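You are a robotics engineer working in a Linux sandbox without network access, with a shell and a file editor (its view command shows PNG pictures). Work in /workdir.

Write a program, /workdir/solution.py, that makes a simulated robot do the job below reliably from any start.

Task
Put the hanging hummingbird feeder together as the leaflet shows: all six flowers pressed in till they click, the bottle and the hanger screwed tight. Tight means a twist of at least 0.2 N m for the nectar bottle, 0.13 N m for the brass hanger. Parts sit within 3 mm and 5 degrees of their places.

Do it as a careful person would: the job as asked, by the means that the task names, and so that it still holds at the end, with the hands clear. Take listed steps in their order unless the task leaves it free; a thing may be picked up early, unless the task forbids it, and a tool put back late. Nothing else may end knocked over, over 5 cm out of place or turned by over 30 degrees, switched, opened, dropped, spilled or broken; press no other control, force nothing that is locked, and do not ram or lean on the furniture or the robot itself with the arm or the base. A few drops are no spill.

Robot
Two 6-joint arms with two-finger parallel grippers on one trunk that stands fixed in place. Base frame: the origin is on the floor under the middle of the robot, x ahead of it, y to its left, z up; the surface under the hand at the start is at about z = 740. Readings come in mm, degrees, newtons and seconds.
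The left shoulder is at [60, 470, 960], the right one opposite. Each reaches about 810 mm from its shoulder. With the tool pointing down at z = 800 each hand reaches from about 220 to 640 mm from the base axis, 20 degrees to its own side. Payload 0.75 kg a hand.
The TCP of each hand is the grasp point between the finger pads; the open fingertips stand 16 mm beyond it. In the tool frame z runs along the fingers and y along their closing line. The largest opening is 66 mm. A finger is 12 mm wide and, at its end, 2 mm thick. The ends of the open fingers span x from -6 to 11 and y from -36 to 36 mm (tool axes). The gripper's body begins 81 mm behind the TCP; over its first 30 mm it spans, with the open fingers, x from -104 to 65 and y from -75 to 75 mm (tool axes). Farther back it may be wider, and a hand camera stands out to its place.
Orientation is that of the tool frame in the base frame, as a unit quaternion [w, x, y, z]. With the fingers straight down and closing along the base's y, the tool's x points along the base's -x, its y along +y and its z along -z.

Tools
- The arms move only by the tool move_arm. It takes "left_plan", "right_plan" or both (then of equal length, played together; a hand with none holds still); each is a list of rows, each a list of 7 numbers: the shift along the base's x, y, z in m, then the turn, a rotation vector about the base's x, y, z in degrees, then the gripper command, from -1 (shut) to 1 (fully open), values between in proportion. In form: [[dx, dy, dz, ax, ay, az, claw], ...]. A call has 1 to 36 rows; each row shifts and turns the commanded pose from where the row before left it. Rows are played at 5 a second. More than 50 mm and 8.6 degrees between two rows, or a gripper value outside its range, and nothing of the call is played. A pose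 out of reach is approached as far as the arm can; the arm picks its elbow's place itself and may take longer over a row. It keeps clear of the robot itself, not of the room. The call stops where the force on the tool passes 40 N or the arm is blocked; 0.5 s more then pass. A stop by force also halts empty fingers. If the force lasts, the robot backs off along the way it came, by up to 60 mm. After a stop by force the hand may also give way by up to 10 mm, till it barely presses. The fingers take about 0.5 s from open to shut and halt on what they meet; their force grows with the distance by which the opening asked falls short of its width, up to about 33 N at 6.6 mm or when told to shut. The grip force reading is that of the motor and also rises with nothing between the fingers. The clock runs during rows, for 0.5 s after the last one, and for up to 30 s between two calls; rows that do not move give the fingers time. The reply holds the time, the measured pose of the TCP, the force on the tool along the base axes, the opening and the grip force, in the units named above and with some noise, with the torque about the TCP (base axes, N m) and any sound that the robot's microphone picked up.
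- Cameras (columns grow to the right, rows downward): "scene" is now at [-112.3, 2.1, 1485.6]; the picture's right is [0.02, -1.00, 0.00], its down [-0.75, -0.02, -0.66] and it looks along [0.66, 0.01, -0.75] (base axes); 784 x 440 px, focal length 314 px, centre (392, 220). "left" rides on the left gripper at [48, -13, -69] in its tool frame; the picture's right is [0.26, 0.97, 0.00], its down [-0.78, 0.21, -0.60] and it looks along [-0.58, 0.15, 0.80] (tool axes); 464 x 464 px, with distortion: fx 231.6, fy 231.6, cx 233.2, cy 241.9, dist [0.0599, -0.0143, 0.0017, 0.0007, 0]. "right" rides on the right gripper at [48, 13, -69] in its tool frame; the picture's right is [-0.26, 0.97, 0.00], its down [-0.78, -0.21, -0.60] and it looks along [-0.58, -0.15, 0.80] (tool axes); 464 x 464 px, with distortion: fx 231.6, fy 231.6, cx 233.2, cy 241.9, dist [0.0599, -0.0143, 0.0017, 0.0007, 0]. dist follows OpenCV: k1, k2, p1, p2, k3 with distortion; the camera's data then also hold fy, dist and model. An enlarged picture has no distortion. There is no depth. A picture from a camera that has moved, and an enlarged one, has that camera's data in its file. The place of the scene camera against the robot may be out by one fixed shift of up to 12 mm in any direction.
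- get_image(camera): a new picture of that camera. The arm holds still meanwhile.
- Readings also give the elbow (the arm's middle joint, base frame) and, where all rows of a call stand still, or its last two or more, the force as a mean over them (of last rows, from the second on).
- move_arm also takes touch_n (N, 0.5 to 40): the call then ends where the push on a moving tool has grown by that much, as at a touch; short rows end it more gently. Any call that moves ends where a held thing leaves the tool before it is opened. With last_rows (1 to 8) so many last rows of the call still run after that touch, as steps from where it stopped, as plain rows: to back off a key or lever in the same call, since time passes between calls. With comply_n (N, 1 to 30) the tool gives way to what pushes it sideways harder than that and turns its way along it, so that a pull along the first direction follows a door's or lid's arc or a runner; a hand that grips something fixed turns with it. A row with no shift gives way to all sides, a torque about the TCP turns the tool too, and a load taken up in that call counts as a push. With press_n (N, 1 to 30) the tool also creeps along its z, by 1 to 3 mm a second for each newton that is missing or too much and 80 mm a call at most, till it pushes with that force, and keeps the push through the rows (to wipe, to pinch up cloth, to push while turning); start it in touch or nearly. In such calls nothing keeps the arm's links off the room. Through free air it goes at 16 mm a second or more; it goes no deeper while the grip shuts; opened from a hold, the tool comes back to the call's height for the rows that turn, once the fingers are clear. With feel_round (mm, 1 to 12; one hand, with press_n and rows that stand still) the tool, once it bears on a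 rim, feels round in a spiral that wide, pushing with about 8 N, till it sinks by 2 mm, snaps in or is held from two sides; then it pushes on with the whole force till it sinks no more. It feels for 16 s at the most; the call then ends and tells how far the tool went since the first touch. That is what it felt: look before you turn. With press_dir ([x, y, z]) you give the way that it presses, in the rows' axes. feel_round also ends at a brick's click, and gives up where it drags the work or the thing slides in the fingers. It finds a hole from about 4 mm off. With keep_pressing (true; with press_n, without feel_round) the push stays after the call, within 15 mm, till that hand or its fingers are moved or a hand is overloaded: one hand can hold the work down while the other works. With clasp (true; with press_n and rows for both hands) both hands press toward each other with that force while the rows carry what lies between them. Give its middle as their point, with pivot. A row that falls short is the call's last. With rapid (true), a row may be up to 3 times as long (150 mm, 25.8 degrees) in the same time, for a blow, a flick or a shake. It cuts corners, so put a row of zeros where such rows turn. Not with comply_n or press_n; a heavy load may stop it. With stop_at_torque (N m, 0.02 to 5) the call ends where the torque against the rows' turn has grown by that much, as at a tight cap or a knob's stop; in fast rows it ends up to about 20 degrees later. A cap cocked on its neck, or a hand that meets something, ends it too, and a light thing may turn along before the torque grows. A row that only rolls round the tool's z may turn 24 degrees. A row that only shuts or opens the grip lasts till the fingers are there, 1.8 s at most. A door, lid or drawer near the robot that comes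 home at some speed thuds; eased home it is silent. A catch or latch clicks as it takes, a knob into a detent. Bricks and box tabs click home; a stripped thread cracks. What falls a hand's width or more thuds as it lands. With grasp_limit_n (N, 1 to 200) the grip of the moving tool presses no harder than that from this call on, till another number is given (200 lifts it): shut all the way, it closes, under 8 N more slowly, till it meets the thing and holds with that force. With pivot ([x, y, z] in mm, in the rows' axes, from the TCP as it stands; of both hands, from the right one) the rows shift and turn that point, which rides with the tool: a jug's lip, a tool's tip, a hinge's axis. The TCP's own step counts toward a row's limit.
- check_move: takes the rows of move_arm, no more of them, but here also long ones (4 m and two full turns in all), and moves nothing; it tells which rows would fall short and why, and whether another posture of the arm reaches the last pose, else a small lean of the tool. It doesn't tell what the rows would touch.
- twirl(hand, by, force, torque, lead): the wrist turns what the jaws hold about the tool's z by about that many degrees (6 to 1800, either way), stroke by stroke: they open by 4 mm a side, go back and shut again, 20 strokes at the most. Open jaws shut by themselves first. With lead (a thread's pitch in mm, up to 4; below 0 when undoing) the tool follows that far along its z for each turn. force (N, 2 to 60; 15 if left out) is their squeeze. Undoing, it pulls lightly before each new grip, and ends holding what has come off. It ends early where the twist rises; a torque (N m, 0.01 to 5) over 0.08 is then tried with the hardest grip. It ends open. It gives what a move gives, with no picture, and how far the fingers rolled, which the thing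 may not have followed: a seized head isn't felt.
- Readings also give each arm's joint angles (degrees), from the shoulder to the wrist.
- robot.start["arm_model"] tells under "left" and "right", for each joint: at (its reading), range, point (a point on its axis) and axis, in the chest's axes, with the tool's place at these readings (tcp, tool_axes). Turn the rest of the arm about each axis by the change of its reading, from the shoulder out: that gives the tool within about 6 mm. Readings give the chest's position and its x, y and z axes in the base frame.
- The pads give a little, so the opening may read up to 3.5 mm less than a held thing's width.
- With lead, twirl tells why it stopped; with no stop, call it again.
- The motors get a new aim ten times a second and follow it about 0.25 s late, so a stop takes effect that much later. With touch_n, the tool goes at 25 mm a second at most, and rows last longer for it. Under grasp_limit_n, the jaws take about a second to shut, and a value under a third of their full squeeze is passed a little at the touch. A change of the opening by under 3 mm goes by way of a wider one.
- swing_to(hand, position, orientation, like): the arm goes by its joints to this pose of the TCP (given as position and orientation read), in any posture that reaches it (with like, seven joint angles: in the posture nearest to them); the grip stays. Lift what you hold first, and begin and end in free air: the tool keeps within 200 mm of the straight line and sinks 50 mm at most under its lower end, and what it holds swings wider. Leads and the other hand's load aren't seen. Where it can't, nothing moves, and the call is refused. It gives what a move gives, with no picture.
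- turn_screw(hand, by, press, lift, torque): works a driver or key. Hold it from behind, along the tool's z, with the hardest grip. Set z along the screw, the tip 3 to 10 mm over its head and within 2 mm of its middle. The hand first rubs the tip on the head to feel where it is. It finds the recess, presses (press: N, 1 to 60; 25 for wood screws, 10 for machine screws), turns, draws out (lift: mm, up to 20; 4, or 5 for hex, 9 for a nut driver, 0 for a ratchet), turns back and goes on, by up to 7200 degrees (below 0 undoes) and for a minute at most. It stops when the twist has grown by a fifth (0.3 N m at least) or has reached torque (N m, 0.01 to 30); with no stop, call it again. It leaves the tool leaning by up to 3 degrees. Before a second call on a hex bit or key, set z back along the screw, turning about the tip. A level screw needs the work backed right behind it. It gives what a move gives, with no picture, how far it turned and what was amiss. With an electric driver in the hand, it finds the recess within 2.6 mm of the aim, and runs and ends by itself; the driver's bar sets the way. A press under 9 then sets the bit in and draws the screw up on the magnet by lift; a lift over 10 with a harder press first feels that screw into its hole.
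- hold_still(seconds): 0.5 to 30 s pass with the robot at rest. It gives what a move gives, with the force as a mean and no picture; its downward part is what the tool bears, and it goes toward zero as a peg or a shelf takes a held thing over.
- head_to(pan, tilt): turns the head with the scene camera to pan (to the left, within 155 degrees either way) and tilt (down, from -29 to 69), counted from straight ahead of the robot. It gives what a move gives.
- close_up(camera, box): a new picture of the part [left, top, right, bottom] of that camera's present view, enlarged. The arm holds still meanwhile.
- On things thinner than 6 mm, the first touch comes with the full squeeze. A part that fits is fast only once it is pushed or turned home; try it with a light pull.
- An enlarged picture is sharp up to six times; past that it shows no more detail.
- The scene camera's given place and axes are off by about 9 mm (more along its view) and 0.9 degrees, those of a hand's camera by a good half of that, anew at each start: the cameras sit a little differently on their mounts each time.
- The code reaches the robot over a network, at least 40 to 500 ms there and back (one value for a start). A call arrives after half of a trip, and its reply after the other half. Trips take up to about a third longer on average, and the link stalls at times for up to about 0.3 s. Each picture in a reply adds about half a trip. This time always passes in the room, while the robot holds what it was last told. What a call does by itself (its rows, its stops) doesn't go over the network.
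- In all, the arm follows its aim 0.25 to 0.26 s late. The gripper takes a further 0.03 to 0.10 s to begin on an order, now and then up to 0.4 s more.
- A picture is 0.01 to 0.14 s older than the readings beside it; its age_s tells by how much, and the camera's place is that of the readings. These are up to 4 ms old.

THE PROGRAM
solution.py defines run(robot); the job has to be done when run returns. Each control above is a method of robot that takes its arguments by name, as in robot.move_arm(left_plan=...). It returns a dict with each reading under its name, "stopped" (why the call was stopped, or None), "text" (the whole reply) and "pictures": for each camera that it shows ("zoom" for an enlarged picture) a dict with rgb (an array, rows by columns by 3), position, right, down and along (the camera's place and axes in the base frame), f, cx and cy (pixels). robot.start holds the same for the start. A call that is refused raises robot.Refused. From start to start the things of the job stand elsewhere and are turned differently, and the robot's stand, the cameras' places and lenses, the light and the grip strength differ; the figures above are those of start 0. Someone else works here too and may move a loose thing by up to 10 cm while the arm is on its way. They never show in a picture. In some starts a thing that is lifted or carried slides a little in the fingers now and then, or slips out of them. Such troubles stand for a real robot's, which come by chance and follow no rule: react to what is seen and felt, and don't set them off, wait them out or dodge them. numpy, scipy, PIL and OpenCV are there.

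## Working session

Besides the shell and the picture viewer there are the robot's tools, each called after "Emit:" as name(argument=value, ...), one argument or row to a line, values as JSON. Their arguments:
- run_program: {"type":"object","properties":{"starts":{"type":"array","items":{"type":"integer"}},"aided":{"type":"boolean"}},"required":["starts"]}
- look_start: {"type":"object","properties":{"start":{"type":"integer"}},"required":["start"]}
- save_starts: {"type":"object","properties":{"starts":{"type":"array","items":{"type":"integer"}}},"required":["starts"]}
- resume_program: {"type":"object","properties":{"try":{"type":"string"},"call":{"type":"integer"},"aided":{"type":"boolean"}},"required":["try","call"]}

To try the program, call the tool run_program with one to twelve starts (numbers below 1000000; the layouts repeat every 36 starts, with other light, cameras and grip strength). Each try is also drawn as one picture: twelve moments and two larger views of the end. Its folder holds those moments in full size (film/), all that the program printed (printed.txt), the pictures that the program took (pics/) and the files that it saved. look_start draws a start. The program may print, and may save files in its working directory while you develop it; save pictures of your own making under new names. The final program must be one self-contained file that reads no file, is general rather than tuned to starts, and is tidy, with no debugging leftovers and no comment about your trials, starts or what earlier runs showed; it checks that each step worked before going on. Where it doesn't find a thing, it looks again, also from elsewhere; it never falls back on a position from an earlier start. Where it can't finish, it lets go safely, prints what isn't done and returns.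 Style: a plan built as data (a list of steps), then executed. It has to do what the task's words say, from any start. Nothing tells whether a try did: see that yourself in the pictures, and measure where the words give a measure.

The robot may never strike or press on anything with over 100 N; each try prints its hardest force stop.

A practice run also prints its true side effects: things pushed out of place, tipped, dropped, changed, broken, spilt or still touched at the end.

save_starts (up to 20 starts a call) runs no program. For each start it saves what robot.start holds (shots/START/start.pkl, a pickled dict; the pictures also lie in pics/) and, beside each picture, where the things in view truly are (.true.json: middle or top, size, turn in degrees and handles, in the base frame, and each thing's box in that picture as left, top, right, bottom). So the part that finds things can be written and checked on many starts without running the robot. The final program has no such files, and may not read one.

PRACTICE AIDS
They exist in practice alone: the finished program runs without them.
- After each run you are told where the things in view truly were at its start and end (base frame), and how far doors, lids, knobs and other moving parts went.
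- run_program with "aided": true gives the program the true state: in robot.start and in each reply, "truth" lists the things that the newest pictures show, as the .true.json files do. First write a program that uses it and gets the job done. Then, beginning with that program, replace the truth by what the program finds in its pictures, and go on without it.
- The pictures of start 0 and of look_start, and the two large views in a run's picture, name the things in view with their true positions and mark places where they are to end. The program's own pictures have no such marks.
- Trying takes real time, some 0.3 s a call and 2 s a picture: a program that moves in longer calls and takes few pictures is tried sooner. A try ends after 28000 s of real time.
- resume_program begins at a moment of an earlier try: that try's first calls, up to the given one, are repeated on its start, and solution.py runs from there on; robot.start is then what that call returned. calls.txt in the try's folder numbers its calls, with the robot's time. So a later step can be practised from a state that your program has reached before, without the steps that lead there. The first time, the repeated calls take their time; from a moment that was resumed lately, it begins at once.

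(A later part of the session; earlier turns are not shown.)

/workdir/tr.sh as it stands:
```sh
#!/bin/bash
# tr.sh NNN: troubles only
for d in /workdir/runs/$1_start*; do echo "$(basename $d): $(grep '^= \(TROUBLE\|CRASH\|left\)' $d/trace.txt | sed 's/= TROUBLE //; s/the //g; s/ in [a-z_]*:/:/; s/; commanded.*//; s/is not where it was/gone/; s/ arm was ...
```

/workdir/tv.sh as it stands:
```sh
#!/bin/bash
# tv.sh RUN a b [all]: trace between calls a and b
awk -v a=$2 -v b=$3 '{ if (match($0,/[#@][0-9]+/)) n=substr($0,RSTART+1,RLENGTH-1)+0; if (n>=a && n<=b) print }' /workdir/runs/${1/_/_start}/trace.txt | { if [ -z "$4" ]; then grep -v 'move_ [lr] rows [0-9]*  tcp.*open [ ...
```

Emit:
run_program(
  starts=[37,40,41,43,44,45,46,47,48,51],
  aided=true,
)

```text
start 37: the program ran to its end; ended at 1859 s after 884 calls; force stops 0; side effects: none; picture: runs/036_start37/film.png
truly, at the start (base frame, mm): feeder basin middle [554.0, 301.0, 764.0], turned -141.0 degrees; perch ring middle [444.0, 551.0, 763.0], turned -83.0 degrees; feeder cover middle [361.0, 119.0, 758.0], turned -93.0 degrees; ant moat middle [500.0, -118.0, 762.0], turned -173.0 degrees; feeder flower middle [486.0, -44.0, 758.0], turned 8.0 degrees; feeder flower middle [346.0, 19.0, 758.0], turned -171.0 degrees; feeder flower middle [461.0, 130.0, 749.0], turned -48.0 degrees; feeder flower middle [605.0, -85.0, 749.0], turned 6.0 degrees; feeder flower middle [340.0, -138.0, 749.0], turned -88.0 degrees; feeder flower middle [468.0, -194.0, 749.0], turned 68.0 degrees; nectar bottle middle [627.0, 1.0, 821.0], turned -137.0 degrees; brass hanger middle [610.0, 116.0, 761.0], turned 134.0 degrees; right feeder parts board middle [460.0, -5.0, 752.0], turned -90.0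 degrees; red sock middle [695.0, -203.0, 748.0], its own corners (two of the hem, then the upper outer ends) [[553.0, -171.0, 752.0], [689.0, -269.0, 748.0], [846.0, -191.0, 751.0], [818.0, -143.0, 756.0]], the middle of its top edge [666.0, -199.0, 746.0], 100% lying open; red sock middle [694.0, -199.0, 742.0], its own corners (two of the hem, then the upper outer ends) [[552.0, -167.0, 744.0], [689.0, -266.0, 742.0], [847.0, -188.0, 743.0], [817.0, -136.0, 745.0]], the middle of its top edge [666.0, -195.0, 741.0], 100% lying open
truly, at the end (base frame, mm): feeder basin middle [553.0, 293.0, 764.0], turned -166.0 degrees; perch ring middle [552.0, 293.0, 756.0], turned -131.0 degrees; feeder cover middle [553.0, 292.0, 781.0], turned -89.0 degrees; ant moat middle [553.0, 292.0, 913.0], turned -122.0 degrees; feeder flower middle [515.0, 270.0, 776.0], turned -97.0 degrees; feeder flower middle [514.0, 314.0, 776.0], turned 135.0 degrees; feeder flower middle [552.0, 336.0, 776.0], turned -45.0 degrees; feeder flower middle [553.0, 248.0, 776.0], turned -170.0 degrees; feeder flower middle [591.0, 271.0, 776.0], turned 119.0 degrees; feeder flower middle [590.0, 315.0, 776.0], turned 17.0 degrees; nectar bottle middle [553.0, 293.0, 858.0], turned -62.0 degrees; brass hanger middle [553.0, 293.0, 947.0], turned -1.0 degrees; left feeder parts board middle [444.0, 551.0, 749.0], turned -83.0 degrees
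ring onto basin: the ring has slipped out of the fingers
cover onto basin: the left arm was stopped: stopped in row 5 (left hand): the held thing left the tool; the commanded pose is now the measured one
flower onto cover: the left arm was stopped: stopped in row 16 (left hand): the held thing left the tool; the commanded pose is now the measured one
hanger onto bottle: the hanger does not sit in its place

start 40: the program ran to its end; ended at 1466 s after 664 calls; force stops 0; side effects: none; picture: runs/036_start40/film.png
truly, at the start (base frame, mm): feeder basin middle [432.0, 295.0, 764.0], turned -173.0 degrees; perch ring middle [363.0, 568.0, 763.0], turned -91.0 degrees; feeder cover middle [304.0, 45.0, 758.0], turned -90.0 degrees; ant moat middle [486.0, 143.0, 753.0], turned -84.0 degrees; feeder flower middle [537.0, -72.0, 749.0], turned -25.0 degrees; feeder flower middle [241.0, -136.0, 749.0], turned 16.0 degrees; feeder flower middle [392.0, -162.0, 749.0], turned 50.0 degrees; feeder flower middle [267.0, -182.0, 749.0], turned 17.0 degrees; feeder flower middle [255.0, 232.0, 749.0], turned 173.0 degrees; feeder flower middle [234.0, 178.0, 749.0], turned 89.0 degrees; nectar bottle middle [402.0, -91.0, 830.0], turned 24.0 degrees; right feeder parts board middle [360.0, -5.0, 752.0], turned -90.0 degrees; left feeder parts board middle [363.0, 568.0, 749.0], turned -91.0 degrees; red sock middle [595.0, -203.0, 748.0], its own corners (two of the hem, then the upper outer ends) [[453.0, -171.0, 752.0], [589.0, -269.0, 748.0], [746.0, -191.0, 751.0], [718.0, -143.0, 756.0]], the middle of its top edge [566.0, -199.0, 746.0], 100% lying open; red sock middle [594.0, -199.0, 742.0], its own corners (two of the hem, then the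 upper outer ends) [[452.0, -167.0, 744.0], [589.0, -266.0, 742.0], [747.0, -188.0, 743.0], [717.0, -136.0, 745.0]], the middle of its top edge [566.0, -195.0, 741.0], 100% lying open; feeder leaflet middle [761.0, 263.0, 873.0], turned -76.0 degrees
truly, at the end (base frame, mm): feeder basin middle [428.0, 291.0, 764.0], turned 170.0 degrees; perch ring middle [428.0, 290.0, 756.0], turned -152.0 degrees; feeder cover middle [429.0, 290.0, 781.0], turned -81.0 degrees; ant moat middle [428.0, 291.0, 913.0], turned -37.0 degrees; feeder flower middle [395.0, 262.0, 776.0], turned 82.0 degrees; feeder flower middle [470.0, 275.0, 776.0], turned 155.0 degrees; feeder flower middle [436.0, 247.0, 776.0], turned -163.0 degrees; feeder flower middle [463.0, 318.0, 776.0], turned -56.0 degrees; feeder flower middle [422.0, 334.0, 776.0], turned -95.0 degrees; feeder flower middle [388.0, 306.0, 776.0], turned -122.0 degrees; nectar bottle middle [428.0, 291.0, 858.0], turned 140.0 degrees; brass hanger middle [428.0, 291.0, 947.0], turned 103.0 degrees; left feeder parts board middle [363.0, 568.0, 749.0], turned -91.0 degrees
cover onto basin: the left arm was stopped: stopped in row 5 (left hand): the held thing left the tool; the commanded pose is now the measured one

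start 41: the program ran to its end; ended at 1226 s after 566 calls; force stops 0; side effects: none; picture: runs/036_start41/film.png
truly, at the start (base frame, mm): feeder basin middle [418.0, 384.0, 764.0], turned 7.0 degrees; perch ring middle [402.0, 635.0, 763.0], turned -89.0 degrees; feeder cover middle [362.0, 96.0, 758.0], turned -90.0 degrees; ant moat middle [353.0, 219.0, 753.0], turned 162.0 degrees; feeder flower middle [460.0, -114.0, 749.0], turned -167.0 degrees; feeder flower middle [455.0, 125.0, 758.0], turned 41.0 degrees; feeder flower middle [418.0, -98.0, 749.0], turned 130.0 degrees; feeder flower middle [482.0, 218.0, 749.0], turned 176.0 degrees; feeder flower middle [540.0, 215.0, 749.0], turned 145.0 degrees; feeder flower middle [245.0, -56.0, 749.0], turned -101.0 degrees; nectar bottle middle [268.0, 360.0, 821.0], turned -165.0 degrees; brass hanger middle [546.0, 10.0, 770.0], turned -118.0 degrees; right feeder parts board middle [418.0, 46.0, 752.0], turned -90.0 degrees; red sock middle [645.0, -153.0, 748.0], its own corners (two of the hem, then the upper outer ends) [[503.0, -121.0, 752.0], [639.0, -219.0, 748.0], [796.0, -141.0, 751.0], [768.0, -93.0, 756.0]], the middle of its top edge [616.0, -149.0, 746.0], 100% lying open; red sock middle [645.0, -149.0, 742.0], its own corners (two of the hem, then the upper outer ends) [[502.0, -117.0, 744.0], [639.0, -216.0, 742.0], [797.0, -138.0, 743.0], [767.0, -86.0, 745.0]], the middle of its top edge [616.0, -145.0, 741.0], 100% lying open; left feeder parts board middle [402.0, 635.0, 749.0], turned -89.0 degrees
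truly, at the end (base frame, mm): feeder basin middle [420.0, 384.0, 764.0], turned 7.0 degrees; perch ring middle [420.0, 384.0, 756.0], turned -120.0 degrees; feeder cover middle [420.0, 384.0, 781.0], turned -40.0 degrees; ant moat middle [353.0, 219.0, 753.0], turned 162.0 degrees; feeder flower middle [462.0, 399.0, 776.0], turned 128.0 degrees; feeder flower middle [413.0, 341.0, 776.0], turned 117.0 degrees; feeder flower middle [454.0, 356.0, 776.0], turned 129.0 degrees; feeder flower middle [387.0, 412.0, 776.0], turned 168.0 degrees; feeder flower middle [379.0, 369.0, 776.0], turned -131.0 degrees; feeder flower middle [492.0, 402.0, 767.0], turned -109.0 degrees; nectar bottle middle [268.0, 360.0, 821.0], turned -165.0 degrees; brass hanger middle [546.0, 10.0, 770.0], turned -118.0 degrees; left feeder parts board middle [402.0, 635.0, 749.0], turned -89.0 degrees
flower onto cover: the flower is not where it was
flower onto cover: the flower is not where it was
flower onto cover: the flower is not where it was
flower onto cover: the flower is not where it was
flower onto cover: the flower is not where it was
flower onto cover: the flower is not where it was
flower onto cover: the flower is not where it was
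flower onto cover: the flower is not where it was
flower onto cover: the flower is not where it was

start 43: the program ran to its end; ended at 1394 s after 658 calls; force stops 0; side effects: none; picture: runs/036_start43/film.png
truly, at the start (base frame, mm): feeder basin middle [402.0, 221.0, 764.0], turned 178.0 degrees; perch ring middle [387.0, 484.0, 763.0], turned -80.0 degrees; feeder cover middle [354.0, -5.0, 758.0], turned -90.0 degrees; ant moat middle [624.0, 193.0, 753.0], turned 47.0 degrees; feeder flower middle [472.0, -108.0, 758.0], turned -14.0 degrees; feeder flower middle [261.0, -39.0, 749.0], turned -97.0 degrees; feeder flower middle [287.0, 184.0, 749.0], turned 45.0 degrees; feeder flower middle [426.0, -192.0, 749.0], turned 51.0 degrees; feeder flower middle [358.0, -183.0, 748.0], turned 23.0 degrees; feeder flower middle [253.0, 40.0, 749.0], turned -7.0 degrees; nectar bottle middle [575.0, 31.0, 821.0], turned -7.0 degrees; brass hanger middle [608.0, -41.0, 761.0], turned 67.0 degrees; right feeder parts board middle [410.0, -55.0, 752.0], turned -90.0 degrees; left feeder parts board middle [387.0, 484.0, 749.0], turned -80.0 degrees
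truly, at the end (base frame, mm): feeder basin middle [402.0, 226.0, 764.0], turned 137.0 degrees; perch ring middle [402.0, 225.0, 756.0], turned -161.0 degrees; feeder cover middle [402.0, 225.0, 781.0], turned -102.0 degrees; ant moat middle [401.0, 225.0, 913.0], turned -136.0 degrees; feeder flower middle [393.0, 182.0, 776.0], turned 140.0 degrees; feeder flower middle [360.0, 212.0, 776.0], turned 74.0 degrees; feeder flower middle [412.0, 268.0, 776.0], turned -22.0 degrees; feeder flower middle [435.0, 195.0, 776.0], turned -112.0 degrees; feeder flower middle [444.0, 238.0, 776.0], turned 83.0 degrees; feeder flower middle [370.0, 255.0, 776.0], turned 102.0 degrees; nectar bottle middle [402.0, 226.0, 858.0], turned 133.0 degrees; brass hanger middle [402.0, 226.0, 947.0], turned -85.0 degrees; left feeder parts board middle [387.0, 484.0, 749.0], turned -80.0 degrees
flower onto cover: the flower is not where it was
moat onto bottle: the moat is not where it was

start 44: the program ran to its end; ended at 1647 s after 751 calls; force stops 0; side effects: none; picture: runs/036_start44/film.png
truly, at the start (base frame, mm): feeder basin middle [432.0, 111.0, 764.0], turned 170.0 degrees; perch ring middle [517.0, 333.0, 763.0], turned -91.0 degrees; feeder cover middle [404.0, -155.0, 758.0], turned -90.0 degrees; ant moat middle [518.0, -246.0, 762.0], turned -169.0 degrees; feeder flower middle [618.0, -248.0, 749.0], turned -131.0 degrees; feeder flower middle [326.0, -346.0, 749.0], turned 94.0 degrees; feeder flower middle [297.0, 33.0, 749.0], turned 148.0 degrees; feeder flower middle [393.0, -351.0, 749.0], turned 82.0 degrees; feeder flower middle [467.0, -340.0, 749.0], turned 41.0 degrees; feeder flower middle [302.0, -240.0, 749.0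], turned 121.0 degrees; nectar bottle middle [628.0, -137.0, 821.0], turned -45.0 degrees; brass hanger middle [416.0, -25.0, 761.0], turned 163.0 degrees; right feeder parts board middle [460.0, -205.0, 752.0], turned -90.0 degrees; left feeder parts board middle [517.0, 333.0, 749.0], turned -91.0 degrees
truly, at the end (base frame, mm): feeder basin middle [453.0, 94.0, 764.0], turned -75.0 degrees; perch ring middle [453.0, 94.0, 756.0], turned -5.0 degrees; feeder cover middle [453.0, 94.0, 781.0], turned 135.0 degrees; ant moat middle [453.0, 94.0, 913.0], turned 49.0 degrees; feeder flower middle [464.0, 136.0, 776.0], turned -119.0 degrees; feeder flower middle [441.0, 51.0, 776.0], turned -102.0 degrees; feeder flower middle [483.0, 62.0, 776.0], turned -32.0 degrees; feeder flower middle [410.0, 83.0, 776.0], turned -176.0 degrees; feeder flower middle [422.0, 125.0, 776.0], turned 47.0 degrees; feeder flower middle [495.0, 105.0, 776.0], turned 170.0 degrees; nectar bottle middle [453.0, 94.0, 858.0], turned -107.0 degrees; brass hanger middle [453.0, 94.0, 947.0], turned 96.0 degrees; left feeder parts board middle [517.0, 333.0, 749.0], turned -91.0 degrees; right feeder parts board middle [460.0, -205.0, 752.0], turned -90.0 degrees; feeder leaflet middle [833.0, 94.0, 873.0], turned -90.0 degrees
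hanger onto bottle: the left arm was stopped: stopped in row 5 (left hand): the arm was blocked (hand on something outside); the commanded pose is now the measured one

start 45: the program ran to its end; ended at 1524 s after 666 calls; force stops 0; side effects: none; picture: runs/036_start45/film.png
truly, at the start (base frame, mm): feeder basin middle [338.0, 168.0, 764.0], turned 94.0 degrees; perch ring middle [422.0, 409.0, 763.0], turned -90.0 degrees; feeder cover middle [354.0, -105.0, 758.0], turned -90.0 degrees; ant moat middle [272.0, 34.0, 753.0], turned -18.0 degrees; feeder flower middle [498.0, 58.0, 749.0], turned 45.0 degrees; feeder flower middle [470.0, -14.0, 749.0], turned 6.0 degrees; feeder flower middle [580.0, -18.0, 749.0], turned 34.0 degrees; feeder flower middle [492.0, -239.0, 758.0], turned 47.0 degrees; feeder flower middle [562.0, -219.0, 749.0], turned 66.0 degrees; feeder flower middle [364.0, 66.0, 749.0], turned -101.0 degrees; nectar bottle middle [333.0, -313.0, 821.0], turned -170.0 degrees; brass hanger middle [240.0, -73.0, 761.0], turned 147.0 degrees; right feeder parts board middle [410.0, -155.0, 752.0], turned -90.0 degrees; left feeder parts board middle [422.0, 409.0, 749.0], turned -90.0 degrees
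truly, at the end (base frame, mm): feeder basin middle [358.0, 186.0, 764.0], turned 29.0 degrees; perch ring middle [357.0, 186.0, 756.0], turned 159.0 degrees; feeder cover middle [357.0, 185.0, 781.0], turned 39.0 degrees; ant moat middle [357.0, 186.0, 913.0], turned -53.0 degrees; feeder flower middle [365.0, 142.0, 776.0], turned -166.0 degrees; feeder flower middle [399.0, 170.0, 776.0], turned 48.0 degrees; feeder flower middle [392.0, 213.0, 776.0], turned -14.0 degrees; feeder flower middle [350.0, 229.0, 776.0], turned 43.0 degrees; feeder flower middle [316.0, 201.0, 776.0], turned 122.0 degrees; feeder flower middle [323.0, 158.0, 776.0], turned -10.0 degrees; nectar bottle middle [358.0, 186.0, 858.0], turned -53.0 degrees; brass hanger middle [358.0, 186.0, 947.0], turned 7.0 degrees; left feeder parts board middle [422.0, 409.0, 749.0], turned -90.0 degrees
cover onto basin: the basin is not where it was

start 46: the program ran to its end; ended at 1506 s after 729 calls; force stops 0; side effects: none; picture: runs/036_start46/film.png
truly, at the start (base frame, mm): feeder basin middle [285.0, 280.0, 764.0], turned 54.0 degrees; perch ring middle [345.0, 631.0, 763.0], turned -89.0 degrees; feeder cover middle [260.0, 99.0, 758.0], turned -90.0 degrees; ant moat middle [398.0, 22.0, 762.0], turned 38.0 degrees; feeder flower middle [294.0, -134.0, 749.0], turned -46.0 degrees; feeder flower middle [437.0, 110.0, 758.0], turned -71.0 degrees; feeder flower middle [490.0, 183.0, 749.0], turned -102.0 degrees; feeder flower middle [519.0, 95.0, 749.0], turned -56.0 degrees; feeder flower middle [418.0, 178.0, 749.0], turned -123.0 degrees; feeder flower middle [364.0, 138.0, 758.0], turned -174.0 degrees; nectar bottle middle [498.0, 409.0, 821.0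], turned 49.0 degrees; brass hanger middle [353.0, -186.0, 761.0], turned -54.0 degrees; right feeder parts board middle [360.0, 45.0, 752.0], turned -90.0 degrees; left feeder parts board middle [345.0, 631.0, 749.0], turned -89.0 degrees; red sock middle [595.0, -153.0, 748.0], its own corners (two of the hem, then the upper outer ends) [[453.0, -121.0, 752.0], [589.0, -219.0, 748.0], [746.0, -141.0, 751.0], [718.0, -93.0, 756.0]], the middle of its top edge [566.0, -149.0, 746.0], 100% lying open; red sock middle [595.0, -149.0, 742.0], its own corners (two of the hem, then the upper outer ends) [[452.0, -117.0, 744.0], [589.0, -216.0, 742.0], [747.0, -138.0, 743.0], [717.0, -86.0, 745.0]], the middle of its top edge [566.0, -145.0, 741.0], 100% lying open
truly, at the end (base frame, mm): feeder basin middle [289.0, 282.0, 764.0], turned 5.0 degrees; perch ring middle [289.0, 281.0, 756.0], turned 115.0 degrees; feeder cover middle [289.0, 282.0, 781.0], turned 174.0 degrees; ant moat middle [289.0, 283.0, 913.0], turned 80.0 degrees; feeder flower middle [264.0, 246.0, 776.0], turned -121.0 degrees; feeder flower middle [307.0, 242.0, 776.0], turned -70.0 degrees; feeder flower middle [271.0, 322.0, 776.0], turned -100.0 degrees; feeder flower middle [246.0, 286.0, 776.0], turned -24.0 degrees; feeder flower middle [333.0, 277.0, 776.0], turned 143.0 degrees; feeder flower middle [315.0, 317.0, 776.0], turned 126.0 degrees; nectar bottle middle [289.0, 282.0, 858.0], turned 109.0 degrees; brass hanger middle [289.0, 282.0, 947.0], turned 73.0 degrees; left feeder parts board middle [345.0, 631.0, 749.0], turned -89.0 degrees
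flower onto cover: the flower is out of reach
flower onto cover: the flower is not where it was
flower onto cover: the flower does not sit in its place
flower onto cover: the flower is not where it was
hanger onto bottle: the hanger is not where it was

start 47: the program ran to its end; ended at 1390 s after 683 calls; force stops 0; side effects: none; picture: runs/036_start47/film.png
truly, at the start (base frame, mm): feeder basin middle [321.0, 236.0, 764.0], turned -154.0 degrees; perch ring middle [475.0, 488.0, 763.0], turned -92.0 degrees; feeder cover middle [322.0, 24.0, 758.0], turned -19.0 degrees; ant moat middle [537.0, 156.0, 753.0], turned 51.0 degrees; feeder flower middle [438.0, -123.0, 758.0], turned 130.0 degrees; feeder flower middle [308.0, -151.0, 760.0], turned -90.0 degrees; feeder flower middle [435.0, -67.0, 758.0], turned -71.0 degrees; feeder flower middle [432.0, 28.0, 758.0], turned 45.0 degrees; feeder flower middle [254.0, -103.0, 749.0], turned 126.0 degrees; feeder flower middle [355.0, -237.0, 749.0], turned -140.0 degrees; nectar bottle middle [587.0, -61.0, 821.0], turned -31.0 degrees; brass hanger middle [477.0, 105.0, 750.0], turned -174.0 degrees; right feeder parts board middle [410.0, -55.0, 752.0], turned -90.0 degrees; left feeder parts board middle [475.0, 488.0, 749.0], turned -92.0 degrees
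truly, at the end (base frame, mm): feeder basin middle [315.0, 246.0, 764.0], turned 152.0 degrees; perch ring middle [315.0, 245.0, 756.0], turned -175.0 degrees; feeder cover middle [316.0, 246.0, 781.0], turned -54.0 degrees; ant moat middle [316.0, 247.0, 913.0], turned 33.0 degrees; feeder flower middle [298.0, 206.0, 776.0], turned -81.0 degrees; feeder flower middle [341.0, 211.0, 776.0], turned 80.0 degrees; feeder flower middle [290.0, 282.0, 776.0], turned 119.0 degrees; feeder flower middle [333.0, 287.0, 776.0], turned 94.0 degrees; feeder flower middle [272.0, 242.0, 776.0], turned 67.0 degrees; feeder flower middle [359.0, 251.0, 776.0], turned 138.0 degrees; nectar bottle middle [315.0, 246.0, 858.0], turned 130.0 degrees; brass hanger middle [315.0, 246.0, 947.0], turned 91.0 degrees; left feeder parts board middle [475.0, 488.0, 749.0], turned -92.0 degrees
flower onto cover: the flower is not where it was

start 48: the program ran to its end; ended at 1780 s after 719 calls; force stops 0; side effects: none; picture: runs/036_start48/film.png
truly, at the start (base frame, mm): feeder basin middle [397.0, 337.0, 764.0], turned 88.0 degrees; perch ring middle [453.0, 581.0, 763.0], turned -96.0 degrees; feeder cover middle [353.0, 127.0, 758.0], turned -180.0 degrees; ant moat middle [487.0, 13.0, 762.0], turned 109.0 degrees; feeder flower middle [395.0, -95.0, 749.0], turned -139.0 degrees; feeder flower middle [582.0, 67.0, 749.0], turned -122.0 degrees; feeder flower middle [355.0, 33.0, 757.0], turned 22.0 degrees; feeder flower middle [264.0, -137.0, 749.0], turned 107.0 degrees; feeder flower middle [491.0, -56.0, 758.0], turned -38.0 degrees; feeder flower middle [385.0, 222.0, 749.0], turned 117.0 degrees; nectar bottle middle [501.0, 264.0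, 769.0], turned 173.0 degrees; brass hanger middle [335.0, -111.0, 761.0], turned 56.0 degrees; right feeder parts board middle [394.0, 56.0, 752.0], turned -94.0 degrees; left feeder parts board middle [453.0, 581.0, 749.0], turned -96.0 degrees; red sock middle [645.0, -153.0, 748.0], its own corners (two of the hem, then the upper outer ends) [[503.0, -121.0, 752.0], [639.0, -219.0, 748.0], [796.0, -141.0, 751.0], [768.0, -93.0, 756.0]], the middle of its top edge [616.0, -149.0, 746.0], 100% lying open; red sock middle [645.0, -149.0, 742.0], its own corners (two of the hem, then the upper outer ends) [[502.0, -117.0, 744.0], [639.0, -216.0, 742.0], [797.0, -138.0, 743.0], [767.0, -86.0, 745.0]], the middle of its top edge [616.0, -145.0, 741.0], 100% lying open
truly, at the end (base frame, mm): feeder basin middle [338.0, 311.0, 764.0], turned 36.0 degrees; perch ring middle [339.0, 310.0, 756.0], turned 179.0 degrees; feeder cover middle [338.0, 311.0, 781.0], turned 158.0 degrees; ant moat middle [338.0, 311.0, 913.0], turned 111.0 degrees; feeder flower middle [372.0, 338.0, 776.0], turned -178.0 degrees; feeder flower middle [303.0, 283.0, 776.0], turned 124.0 degrees; feeder flower middle [297.0, 327.0, 776.0], turned 95.0 degrees; feeder flower middle [379.0, 294.0, 776.0], turned -152.0 degrees; feeder flower middle [344.0, 267.0, 776.0], turned 124.0 degrees; feeder flower middle [331.0, 354.0, 776.0], turned 72.0 degrees; nectar bottle middle [338.0, 311.0, 858.0], turned 28.0 degrees; brass hanger middle [338.0, 311.0, 947.0], turned -97.0 degrees; left feeder parts board middle [453.0, 581.0, 749.0], turned -96.0 degrees
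flower onto cover: the flower is not where it was

start 51: the program ran to its end; ended at 866 s after 476 calls; force stops 0; side effects: none; picture: runs/036_start51/film.png
truly, at the start (base frame, mm): feeder basin middle [436.0, 331.0, 764.0], turned -163.0 degrees; perch ring middle [439.0, 555.0, 763.0], turned -91.0 degrees; feeder cover middle [354.0, 95.0, 758.0], turned -90.0 degrees; ant moat middle [504.0, 27.0, 762.0], turned 149.0 degrees; feeder flower middle [456.0, -52.0, 758.0], turned -63.0 degrees; feeder flower middle [534.0, 112.0, 758.0], turned -175.0 degrees; feeder flower middle [328.0, -97.0, 749.0], turned 61.0 degrees; feeder flower middle [262.0, 193.0, 749.0], turned 159.0 degrees; feeder flower middle [256.0, -40.0, 749.0], turned -94.0 degrees; feeder flower middle [498.0, 215.0, 749.0], turned -75.0 degrees; nectar bottle middle [571.0, 211.0, 821.0], turned 7.0 degrees; brass hanger middle [258.0, 82.0, 761.0], turned -86.0 degrees; right feeder parts board middle [410.0, 45.0, 752.0], turned -90.0 degrees; left feeder parts board middle [439.0, 555.0, 749.0], turned -91.0 degrees; red sock middle [645.0, -153.0, 748.0], its own corners (two of the hem, then the upper outer ends) [[503.0, -121.0, 752.0], [639.0, -219.0, 748.0], [796.0, -141.0, 751.0], [768.0, -93.0, 756.0]], the middle of its top edge [616.0, -149.0, 746.0], 100% lying open; red sock middle [645.0, -149.0, 742.0], its own corners (two of the hem, then the upper outer ends) [[502.0, -117.0, 744.0], [639.0, -216.0, 742.0], [797.0, -138.0, 743.0], [767.0, -86.0, 745.0]], the middle of its top edge [616.0, -145.0, 741.0], 100% lying open
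truly, at the end (base frame, mm): feeder basin middle [436.0, 330.0, 764.0], turned -163.0 degrees; perch ring middle [437.0, 330.0, 756.0], turned -136.0 degrees; feeder cover middle [436.0, 330.0, 781.0], turned -60.0 degrees; ant moat middle [504.0, 27.0, 762.0], turned 149.0 degrees; feeder flower middle [458.0, 292.0, 776.0], turned -94.0 degrees; feeder flower middle [414.0, 292.0, 776.0], turned 44.0 degrees; feeder flower middle [458.0, 368.0, 776.0], turned -171.0 degrees; feeder flower middle [392.0, 330.0, 776.0], turned -42.0 degrees; feeder flower middle [480.0, 330.0, 776.0], turned -95.0 degrees; feeder flower middle [414.0, 368.0, 776.0], turned 27.0 degrees; nectar bottle middle [571.0, 211.0, 821.0], turned 7.0 degrees; brass hanger middle [258.0, 82.0, 761.0], turned -86.0 degrees; feeder leaflet middle [806.0, 301.0, 873.0], turned -81.0 degrees; left feeder parts board middle [439.0, 555.0, 749.0], turned -91.0 degrees
flower onto cover: the flower is not where it was
bottle onto basin: the left arm was stopped: stopped in row 4 (left hand): the arm was blocked; the commanded pose is now the measured one
bottle onto basin: the left arm was stopped: stopped in row 22 (left hand): the arm was blocked; the commanded pose is now the measured one
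bottle onto basin: the fingers missed the bottle
bottle onto basin: the fingers missed the bottle
bottle onto basin: the fingers missed the bottle
bottle onto basin: the fingers missed the bottle
bottle onto basin: the bottle is out of reach
bottle onto basin: the bottle is out of reach
```

```bash
cd /workdir; ./tr.sh 036; grep -h 'heard:.*\(pop\|crack\)' runs/036*/trace.txt | cut -c1-200; grep -c '^poke' runs/036*/trace.txt
```

```text
036_start37: @35: ring has slipped out of fingers;@83: left: held thing left tool;@171: left: held thing left tool;@849: hanger does not sit in its place;= left [] cpu 351;
036_start40: @62: left: held thing left tool;= left [] cpu 299;
036_start41: @264: flower gone;@345: flower gone;@375: flower gone;@405: flower gone;@435: flower gone;@465: flower gone;@495: flower gone;@531: flower gone;@561: flower gone;= left ['flower', 'flower', 'bottle', 'moat', 'hanger', 'flower'] cpu ;
036_start43: @183: flower gone;@462: moat gone;= left [] cpu 293;
036_start44: @712: left: arm was blocked (hand on something outside);= left [] cpu 309;
036_start45: @83: basin gone;= left [] cpu 275;
036_start46: @221: flower is out of reach;@280: flower gone;@343: flower does not sit in its place;@359: flower gone;@572: hanger gone;= left [] cpu 366;
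036_start47: @77: flower gone;= left [] cpu 299;
036_start48: @244: flower gone;= left [] cpu 277;
036_start51: @122: flower gone;@300: left: arm was blocked;@305: left: arm was blocked;@333: fingers missed bottle;@361: fingers missed bottle;@389: fingers missed bottle;@417: fingers missed bottle;@441: bottle is out of reach;@473: bottle is out of reach;= left ['bottle', 'moat', 'hanger', 'flower'] cpu 269;
    #280 move_ l rows 2  tcp [472.0,289.5,790.4] F [-0.0,-0.0,0.0] T -0.00 open 32.0 heard: pop
runs/036_start37/trace.txt:0
runs/036_start40/trace.txt:1
runs/036_start41/trace.txt:3
runs/036_start43/trace.txt:0
runs/036_start44/trace.txt:1
runs/036_start45/trace.txt:1
runs/036_start46/trace.txt:5
runs/036_start47/trace.txt:0
runs/036_start48/trace.txt:0
runs/036_start51/trace.txt:2
```

```bash
cd /workdir; grep -n '^= ' runs/036_start41/trace.txt | cut -c1-150; grep -n '^= ' runs/036_start51/trace.txt | cut -c1-150
```

```text
22:= basin ok 0-23 r0z764t0
65:= ring ok 23-46 r1z756t0
108:= cover ok 46-69 r1z781t0
179:= flower ok 69-113 r45z776t0
231:= flower ok 113-142 r45z776t0 r45z776t0
280:= flower ok 142-170 r45z776t0 r45z776t0 r45z776t0
349:= flower ok 170-212 r44z776t0 r43z776t0 r45z776t0 r45z776t0
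432:= TROUBLE @264 in confirm: the flower is not where it was
521:= flower ok 212-327 r44z776t0 r44z776t0 r45z776t0 r44z776t0 r43z776t0
538:= TROUBLE @345 in examine: the flower is not where it was
564:= TROUBLE @375 in examine: the flower is not where it was
590:= TROUBLE @405 in examine: the flower is not where it was
616:= TROUBLE @435 in examine: the flower is not where it was
642:= TROUBLE @465 in examine: the flower is not where it was
668:= TROUBLE @495 in examine: the flower is not where it was
700:= TROUBLE @531 in examine: the flower is not where it was
726:= TROUBLE @561 in examine: the flower is not where it was
727:= flower FAILED 327-561 r44z776t0 r44z776t0 r45z776t0 r44z776t0 r43z776t0
734:= left ['flower', 'flower', 'bottle', 'moat', 'hanger', 'flower'] cpu 390
22:= basin ok 0-23 r0z764t0
69:= ring ok 23-50 r1z756t0
115:= cover ok 50-76 r1z781t0
181:= flower ok 76-114 r44z776t0
196:= TROUBLE @122 in pick: the flower is not where it was
260:= flower ok 114-167 r43z776t0 r44z776t0
307:= flower ok 167-193 r43z776t0 r44z776t0 r43z776t0
355:= flower ok 193-221 r45z776t0 r43z776t0 r44z776t0 r43z776t0
406:= flower ok 221-252 r45z776t0 r43z776t0 r45z776t0 r44z776t0 r43z776t0
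475:= flower ok 252-294 r44z776t0 r44z776t0 r44z776t0 r44z776t0 r44z776t0 r44z776t0
485:= flower ok 294-294 r44z776t0 r44z776t0 r44z776t0 r44z776t0 r44z776t0 r44z776t0
497:= TROUBLE @300 in pick: the left arm was stopped: stopped in row 4 (left hand): the arm was blocked; the commanded pose is now the measured one
507:= TROUBLE @305 in survey: the left arm was stopped: stopped in row 22 (left hand): the arm was blocked; the commanded pose is now the measured one
537:= TROUBLE @333 in pick: the fingers missed the bottle
567:= TROUBLE @361 in pick: the fingers missed the bottle
597:= TROUBLE @389 in pick: the fingers missed the bottle
627:= TROUBLE @417 in pick: the fingers missed the bottle
647:= TROUBLE @441 in screw_on: the bottle is out of reach
675:= TROUBLE @473 in screw_on: the bottle is out of reach
676:= bottle FAILED 294-473
681:= left ['bottle', 'moat', 'hanger', 'flower'] cpu 269
```

```bash
cd /workdir; W=190 ./tv.sh 036_41 212 346 | cut -c1-190
```

```text
look#212 l RIN COV FLO FLO FLO
rin [1.4,2.2,0.4] tilt 0.1/0 | cov [0.2,0.9,0.1] tilt 0.1/0 | flo [1.1,2.1,-0.6] tilt 0.1/0 | flo [1.2,2.4,-0.2] tilt 0.9/0
= flower ok 170-212 r44z776t0 r43z776t0 r45z776t0 r45z776t0
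CHECKPOINT 212 flower
click_in flower @212
examine flower @212
look#214 l moa FLO
EXAM#215 True was 0 0:0.66 47:0.25 47:0.34 180:0.05 90:0.14 90:0.23 -> [0.6,2.6,0.4] tilt 0.0/0
pick flower left spin 180 slant 0 cost 8 @215
look#217 l FLO
look#219 l FLO
flo [-0.4,2.5,0.5] tilt 0.1/0
look#225 l FLO*
flo [-0.3,3,0.8] tilt 1.4/0
clicks @225
hover flower @225
look#227 l RIN COV FLO FLO*
rin [1.2,3.4,0.4] tilt 0.1/0 | cov [0.1,2.4,0.1] tilt 0.1/0 | flo [0.8,2.7,-0.5] tilt 1.7/1
look#232 l RIN COV FLO FLO*
rin [1.1,3.1,0.4] tilt 0.1/0 | cov [0.1,2.4,0.1] tilt 0.1/0 | flo [0.8,3.2,-0.5] tilt 0.1/0 | flo [0.2,2.8,-0.4] tilt 1.0/2
look#237 l RIN COV FLO FLO*
rin [1,3,0.4] tilt 0.1/0 | cov [0.1,2.5,0.1] tilt 0.1/0 | flo [0.7,3.1,-0.5] tilt 0.1/0 | flo [0.3,2.3,-0.5] tilt 0.9/1
#238 l rows 16 {p: 10, feel: 3} tcp [466.8,395.1,800.2] F [-7,1,10] T 0.04 open 21.1 the left went: [2.5, 1.9, -2.5]
clicks @238
#239 l rows 4 {p: 1} tcp [466.9,395.1,800.5] F [-3,-0,2] T -0.01 open 21.1 
look#240 l RIN flo FLO FLO*
rin [0.9,2.9,0.4] tilt 0.1/0 | flo [-3.2,4,-0.5] tilt 0.1/0 | flo [-2.5,1.2,-0.7] tilt 0.1/0 | flo [-1.9,1.3,-4] tilt 5.3/24
height 5.7 entry 10.5 true r53z785t24
release flower cover @240
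clicks @242
poke flower left @242
clicks @242
look#244 l RIN COV FLO FLO
rin [1.3,1.4,0.4] tilt 0.1/0 | cov [0.9,2,0.1] tilt 0.1/0 | flo [0.2,1.8,-0.7] tilt 0.1/0 | flo [-2.1,1.3,-3.7] tilt 6.4/50
clicks @248
#249 l rows 10 {p: 12} tcp [474.1,394.5,790.8] F [-4,0,16] T 0.01 open 0.0 
clicks @249
#250 l rows 10 {p: 22} tcp [474.4,394.6,790.8] F [-7,0,22] T -0.03 open 0.0 
#251 l rows 4 {p: 1} tcp [469.7,395.5,791] F [0,1,-1] T -0.01 open 0.0 
clicks @253
poke flower left @253
clicks @253
look#255 l RIN COV FLO FLO flo
rin [0.1,1.6,0.4] tilt 0.1/0 | cov [0.6,2.1,0.1] tilt 0.1/0 | flo [0.7,2,-0.7] tilt 0.1/0 | flo [-26.8,-2.2,13.3] tilt 6.4/51
clicks @258
#259 l rows 10 {p: 12} tcp [464.3,399,790.6] F [-4,0,16] T -0.03 open 0.0 
clicks @259
#260 l rows 10 {p: 22} tcp [464.5,399,790.5] F [-5,1,21] T -0.03 open 0.0 
#261 l rows 4 {p: 1} tcp [460.2,399.7,791] F [1,0,-0] T 0.02 open 0.0 
clicks @263
confirm flower left @263
look#264 l RIN COV FLO FLO flo FLO
rin [0.2,1.2,0.4] tilt 0.1/0 | cov [0.7,1.7,0.1] tilt 0.1/0 | flo [1.1,1.7,-0.7] tilt 0.1/0 | flo [-29.5,-3.7,8.3] tilt 0.1/51
= TROUBLE @264 in confirm: the flower is not where it was
recover @264
let_go @264
allow_for_drop flower @268
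survey @268
look#277 s RIN BOT COV MOA HAN FLO FLO FLO FLO flo FLO
rin [0.4,2,0.4] tilt 0.1/0 | bot [0.5,2,-1.2] tilt 0.4/0 | cov [1.2,2.4,0.1] tilt 0.1/0 | moa [-0.3,1.6,0.5] tilt 0.6/0
click_in flower @277
examine flower @277
look#279 r HAN FLO
EXAM#280 True was 0 0:0.33 47:0.03 47:0.02 180:0.02 90:0.04 90:0.01 -> [-0.6,1.2,-0.1] tilt 0.1/0
pick flower right spin 24 slant 12 cost 5 @280
look#282 r HAN FLO
flo [-0.2,1.7,-0.1] tilt 0.1/0
look#284 r HAN FLO
flo [-0.4,1.5,-0.1] tilt 0.1/0
look#290 r FLO*
flo [0.7,1.8,-0.4] tilt 0.5/1
set_down flower @290
look#292 r RIN HAN FLO*
flo [0.3,1.6,0.6] tilt 1.1/1
release flower @294
look#297 r RIN flo FLO
flo [1.3,1.7,0] tilt 0.0/0
examine flower @297
look#299 r RIN BOT cov moa FLO
EXAM#300 True was 0 0:0.39 47:0.03 47:0.02 180:0.03 90:0.10 90:0.05 -> [1.2,1.5,-0.1] tilt 0.1/0
pick flower left spin 264 slant 0 cost 1 @300
look#303 l FLO
flo [0.4,1.2,-0] tilt 0.1/0
look#305 l FLO
flo [0.2,1.2,-0] tilt 0.1/0
look#312 l FLO*
flo [0.1,1.9,0.9] tilt 3.2/1
clicks @312
hover flower @312
look#314 l RIN COV FLO FLO* FLO
rin [0.3,2.5,0.4] tilt 0.1/0 | cov [0.9,2.9,0.2] tilt 0.1/0 | flo [-0.2,1.9,-1.3] tilt 2.2/1
look#317 l RIN FLO FLO* FLO
rin [0.5,2.4,0.3] tilt 0.1/0 | flo [0.8,3,-0.2] tilt 0.1/0 | flo [-0.2,2.4,-0.8] tilt 0.4/2
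look#322 l RIN FLO FLO* FLO
rin [0.5,2.3,0.3] tilt 0.1/0 | flo [0.8,2.9,-0.2] tilt 0.1/0 | flo [0.1,2.4,0.2] tilt 0.7/2
#323 l rows 16 {p: 10, feel: 3} tcp [461.3,399.1,791.5] F [-2,0,6] T -0.03 open 21.1 the left went: [-1.2, 1.4, -9.9] heard: snap stopped in row 16: it sank and bears again, or is held from 
clicks @323
#324 l rows 4 {p: 1} tcp [461.3,399,791.6] F [-1,1,1] T 0.03 open 21.1 
release flower cover @324
clicks @326
clicks @326
clicks @326
confirm flower left @326
look#327 l RIN FLO FLO FLO
rin [1.2,2.3,0.3] tilt 0.1/0 | flo [0.2,2.2,-0.2] tilt 0.1/0 | flo [0.1,2.6,-0.6] tilt 0.5/0
= flower ok 212-327 r44z776t0 r44z776t0 r45z776t0 r44z776t0 r43z776t0
CHECKPOINT 327 flower
click_in flower @327
survey @327
look#336 s RIN BOT COV MOA HAN FLO FLO FLO FLO FLO
rin [1.1,2,0.3] tilt 0.1/0 | bot [0.4,1.8,-1.1] tilt 0.3/0 | cov [1.1,2.4,0.3] tilt 0.1/0 | moa [-0.4,1.5,0.5] tilt 0.6/0
look#338 l HAN
look#340 l MOA HAN
look#342 l RIN HAN FLO FLO
examine flower @342
look#344 l RIN COV MOA HAN FLO FLO FLO FLO FLO flo
EXAM#345 None was 44 0:0.00 47:0.00 47:0.01 90:0.01 90:0.00 -> [8,11.6,-18.6] tilt 43.9/51
= TROUBLE @345 in examine: the flower is not where it was
recover @345
let_go @345
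```

```bash
cd /workdir; W=190 ./tv.sh 036_51 270 335 all
```

```text
look#270 l HAN FLO*
flo [3.5,0.8,-0.3] tilt 0.8/1
clicks @270
hover flower @270
#271 l rows 36 tcp [466.8,335.8,912.8] F [4,-1,-0] T 0.05 open 21.0 
#272 l rows 10 tcp [457.4,361.7,847.7] F [0,-1,2] T 0.01 open 21.0 
look#273 l RIN FLO* FLO FLO
rin [-3.2,1,0.5] tilt 0.1/0 | flo [-2.8,0.6,-1.2] tilt 3.6/3 | flo [-3.5,0.8,-0.2] tilt 0.1/0
#274 l rows 5 tcp [455.2,364.8,813.1] F [0,-0,1] T 0.01 open 21.0 
look#275 l RIN FLO* FLO FLO FLO
rin [-3.3,1.2,0.5] tilt 0.1/0 | flo [-2.8,1.1,-0.6] tilt 0.8/2 | flo [-2.4,0.7,-0.3] tilt 0.1/0 | flo [-3.6,0.8,-0.2] tilt 0.1/0
#276 l rows 3 tcp [456.3,365.4,807.8] F [2,-0,2] T 0.00 open 21.0 
#277 l rows 3 tcp [455.6,363.8,806.3] F [0,-1,2] T 0.04 open 21.0 
look#278 l RIN FLO* FLO FLO FLO
rin [-3.3,1.2,0.4] tilt 0.1/0 | flo [-3.4,1.2,-0.3] tilt 0.8/2 | flo [-2.3,0.6,-0.3] tilt 0.1/0 | flo [-3.6,0.7,-0.2] tilt 0.1/0
#279 l rows 16 {p: 10, feel: 3} tcp [458,363.9,792.2] F [4,3,12] T -0.07 open 21.0 the left went: [1.3, 0.3, -0.1]
clicks @279
#280 l rows 4 {p: 1} tcp [455.6,362.5,792.3] F [6,1,3] T -0.04 open 21.0 
look#281 l RIN FLO* FLO FLO FLO
rin [-2.4,1.3,0.4] tilt 0.1/0 | flo [-2.8,1.4,-0.4] tilt 2.1/3 | flo [-1.6,1.4,-0.2] tilt 0.1/0 | flo [-2.9,1.5,-0.1] tilt 0.1/0
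height 1.0 entry 10.5 true r42z777t3
release flower cover @281
#282 l rows 2 tcp [454.3,361.8,792] F [3,2,3] T -0.08 open 32.1 
#283 l rows 5 tcp [447.3,352.7,822.2] F [0,-0,-2] T -0.00 open 32.1 
clicks @283
poke flower left @283
clicks @283
#284 l rows 31 tcp [459.7,365.1,835.4] F [-3,1,0] T -0.04 open 66.0 
look#285 l RIN COV FLO FLO FLO FLO
rin [-1.6,2.2,0.4] tilt 0.1/0 | cov [-1.5,3.1,0.4] tilt 0.1/0 | flo [-2.1,3.3,0.4] tilt 2.3/0 | flo [-1.9,2.8,-0.1] tilt 0.1/0
#286 l rows 2 tcp [460.6,365.2,835.2] F [-3,1,0] T -0.00 open 0.0 
#287 l rows 4 tcp [454.5,371.6,809.1] F [1,-0,1] T 0.04 open 0.0 
#288 l rows 3 tcp [456.7,371.1,807.8] F [-1,-1,2] T -0.01 open 0.0 
#289 l rows 3 tcp [458.5,371.2,807.6] F [-1,-0,1] T -0.04 open 0.0 
clicks @289
#290 l rows 10 {p: 12} tcp [460.3,370.8,800.6] F [-0,-1,10] T -0.05 open 0.0 heard: snap
clicks @290
#291 l rows 4 {p: 1} tcp [458.8,371.2,800.7] F [-0,-0,2] T -0.00 open 0.0 
#292 l rows 5 tcp [456.6,371.5,836.9] F [-0,0,-3] T -0.04 open 0.0 
#293 l rows 2 tcp [456.7,371.1,839] F [-0,-0,-2] T 0.03 open 66.0 
clicks @293
clicks @293
confirm flower left @293
look#294 l RIN COV FLO FLO FLO FLO
rin [-2.1,2.9,0.4] tilt 0.1/0 | cov [-2.2,2.9,0.4] tilt 0.1/0 | flo [-2.8,3.3,-0.2] tilt 0.1/0 | flo [-2.7,2.5,-0.1] tilt 0.1/0
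= flower ok 252-294 r44z776t0 r44z776t0 r44z776t0 r44z776t0 r44z776t0 r44z776t0
CHECKPOINT 294 flower
press_home flower @294
clicks @294
clicks @294
clicks @294
clicks @294
clicks @294
clicks @294
clicks @294
= flower ok 294-294 r44z776t0 r44z776t0 r44z776t0 r44z776t0 r44z776t0 r44z776t0
CHECKPOINT 294 bottle
screw_on bottle @294
examine bottle @294
pick bottle left spin 336 slant 0 cost 7 @294
#295 l rows 20 tcp [575,212.4,940.8] F [4,-3,2] T -0.02 open 66.0 
look#296 l BOT moa
bot [-0.3,2.3,-2.2] tilt 0.2/0
#297 l rows 6 tcp [576.1,212.2,908.6] F [3,-2,1] T -0.03 open 66.0 
#298 l rows 4 tcp [576.3,212.2,908.5] F [3,-2,2] T 0.02 open 66.0 
#299 l rows 4 tcp [576.4,212.2,908.4] F [3,-1,1] T 0.01 open 66.0 
#300 l rows 4 tcp [576.4,212,908.3] F [1,-1,1] T 0.03 open 66.0 stopped in row 4: the arm was blocked
= TROUBLE @300 in pick: the left arm was stopped in row 4 (left hand): the arm was blocked; the commanded pose is now the measured one
recover @300
let_go @300
#301 l rows 2 tcp [576.5,212,908.4] F [1,-0,1] T 0.05 open 66.0 
#302 l rows 6 tcp [555.4,223.6,913.5] F [0,-0,-2] T -0.05 open 66.0 
#303 l rows 2 tcp [555.4,223.5,914.3] F [1,-1,-1] T -0.05 open 66.0 
#304 r rows 2 tcp [271.4,-537.1,1101] F [0,-0,0] T -0.02 open 66.0 
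allow_for_drop bottle @304
survey @304
#305 l rows 22 tcp [536.1,543.2,1162.8] F [-3,-0,-2] T -0.01 open 66.0 stopped in row 22: the arm was blocked
= TROUBLE @305 in survey: the left arm was stopped in row 22 (left hand): the arm was blocked; the commanded pose is now the measured one
recover @305
let_go @305
#306 l rows 2 tcp [536.1,543.2,1162.7] F [-2,-0,-2] T 0.02 open 66.0 
#307 r rows 2 tcp [271.4,-537.1,1100.9] F [-0,1,-0] T 0.01 open 66.0 
allow_for_drop bottle @307
survey @307
#308 l rows 17 tcp [536.2,543.3,1162.5] F [-2,0,-2] T 0.00 open 66.0 left hand out of reach, approached as far as the arm can: row 2 (row 2: joint 3, 5 at its end (1 is at the shoulder); sho
look#316 s RIN BOT COV MOA HAN FLO FLO FLO FLO FLO FLO
rin [-1.9,1,0.4] tilt 0.1/0 | bot [-1.1,2.4,-2.3] tilt 0.1/0 | cov [-2.1,1.5,0.4] tilt 0.1/0 | moa [1,2,-0.4] tilt 4.0/0
screw_on bottle @316
examine bottle @316
pick bottle left spin 336 slant 0 cost 7 @316
#317 l rows 20 tcp [536.2,543.2,1162.2] F [-0,1,0] T 0.05 open 66.0 left hand out of reach, approached as far as the arm can: row 2 (row 2: joint 3, 5 at its end (1 is at the shoulder); shor
look#318 l RIN BOT
#319 l rows 31 tcp [536,543.4,1162.3] F [-1,0,-0] T -0.01 open 66.0 left hand out of reach, approached as far as the arm can: row 1 (row 1: joint 3, 5 at its end (1 is at the shoulder); shor
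#320 l rows 31 tcp [536.1,543.5,1162.3] F [0,0,-0] T -0.01 open 66.0 left hand out of reach, approached as far as the arm can: row 1 (row 1: joint 3, 5 at its end (1 is at the shoulder); sho
#321 l rows 31 tcp [536.1,543.5,1162.3] F [-0,0,-1] T 0.01 open 66.0 left hand out of reach, approached as far as the arm can: row 1 (row 1: joint 3, 5 at its end (1 is at the shoulder); sho
#322 l rows 31 tcp [536.1,543.5,1162.3] F [-1,-0,-1] T -0.02 open 66.0 left hand out of reach, approached as far as the arm can: row 1 (row 1: joint 3, 5 at its end (1 is at the shoulder); s
look#323 l RIN BOT
#324 l rows 2 tcp [536.1,543.4,1162.3] F [-0,-0,-0] T 0.01 open 66.0 
#325 l rows 32 tcp [536.1,543.4,1162.3] F [-0,0,-1] T -0.01 open 66.0 left hand out of reach, approached as far as the arm can: row 1 (row 1: joint 3, 5 at its end (1 is at the shoulder); sh
#326 l rows 32 tcp [536.1,543.4,1162.3] F [-1,0,-0] T 0.02 open 66.0 left hand out of reach, approached as far as the arm can: row 1 (row 1: joint 3, 5 at its end (1 is at the shoulder); sho
#327 l rows 32 tcp [536.1,543.4,1162.3] F [-0,-0,-0] T 0.02 open 66.0 left hand out of reach, approached as far as the arm can: row 1 (row 1: joint 3, 5 at its end (1 is at the shoulder); sh
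#328 l rows 32 tcp [536.1,543.4,1162.3] F [1,0,0] T -0.01 open 66.0 left hand out of reach, approached as far as the arm can: row 1 (row 1: joint 3, 5 at its end (1 is at the shoulder); shor
#329 l rows 33 tcp [536.1,543.4,1162.3] F [-1,1,0] T 0.00 open 66.0 left hand out of reach, approached as far as the arm can: row 1 (row 1: joint 3, 5 at its end (1 is at the shoulder); shor
#330 l rows 33 tcp [536.1,543.4,1162.4] F [0,0,-0] T 0.01 open 66.0 left hand out of reach, approached as far as the arm can: row 1 (row 1: joint 3, 5 at its end (1 is at the shoulder); shor
#331 l rows 33 tcp [536.1,543.4,1162.4] F [0,0,-1] T -0.01 open 66.0 left hand out of reach, approached as far as the arm can: row 1 (row 1: joint 3, 5 at its end (1 is at the shoulder); sho
#332 l rows 33 tcp [536.1,543.4,1162.4] F [1,-1,0] T -0.01 open 66.0 left hand out of reach, approached as far as the arm can: row 1 (row 1: joint 3, 5 at its end (1 is at the shoulder); sho
#333 l rows 2 tcp [536,543.6,1162.4] F [-0,0,0] T 0.01 open 0.0 
= TROUBLE @333 in pick: the fingers missed the bottle
recover @333
let_go @333
#334 l rows 2 tcp [536.1,543.3,1162.4] F [-0,0,-1] T -0.01 open 66.0 
#335 r rows 2 tcp [271.2,-537.2,1100.8] F [1,-0,-1] T 0.00 open 66.0 
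allow_for_drop bottle @335
survey @335
```

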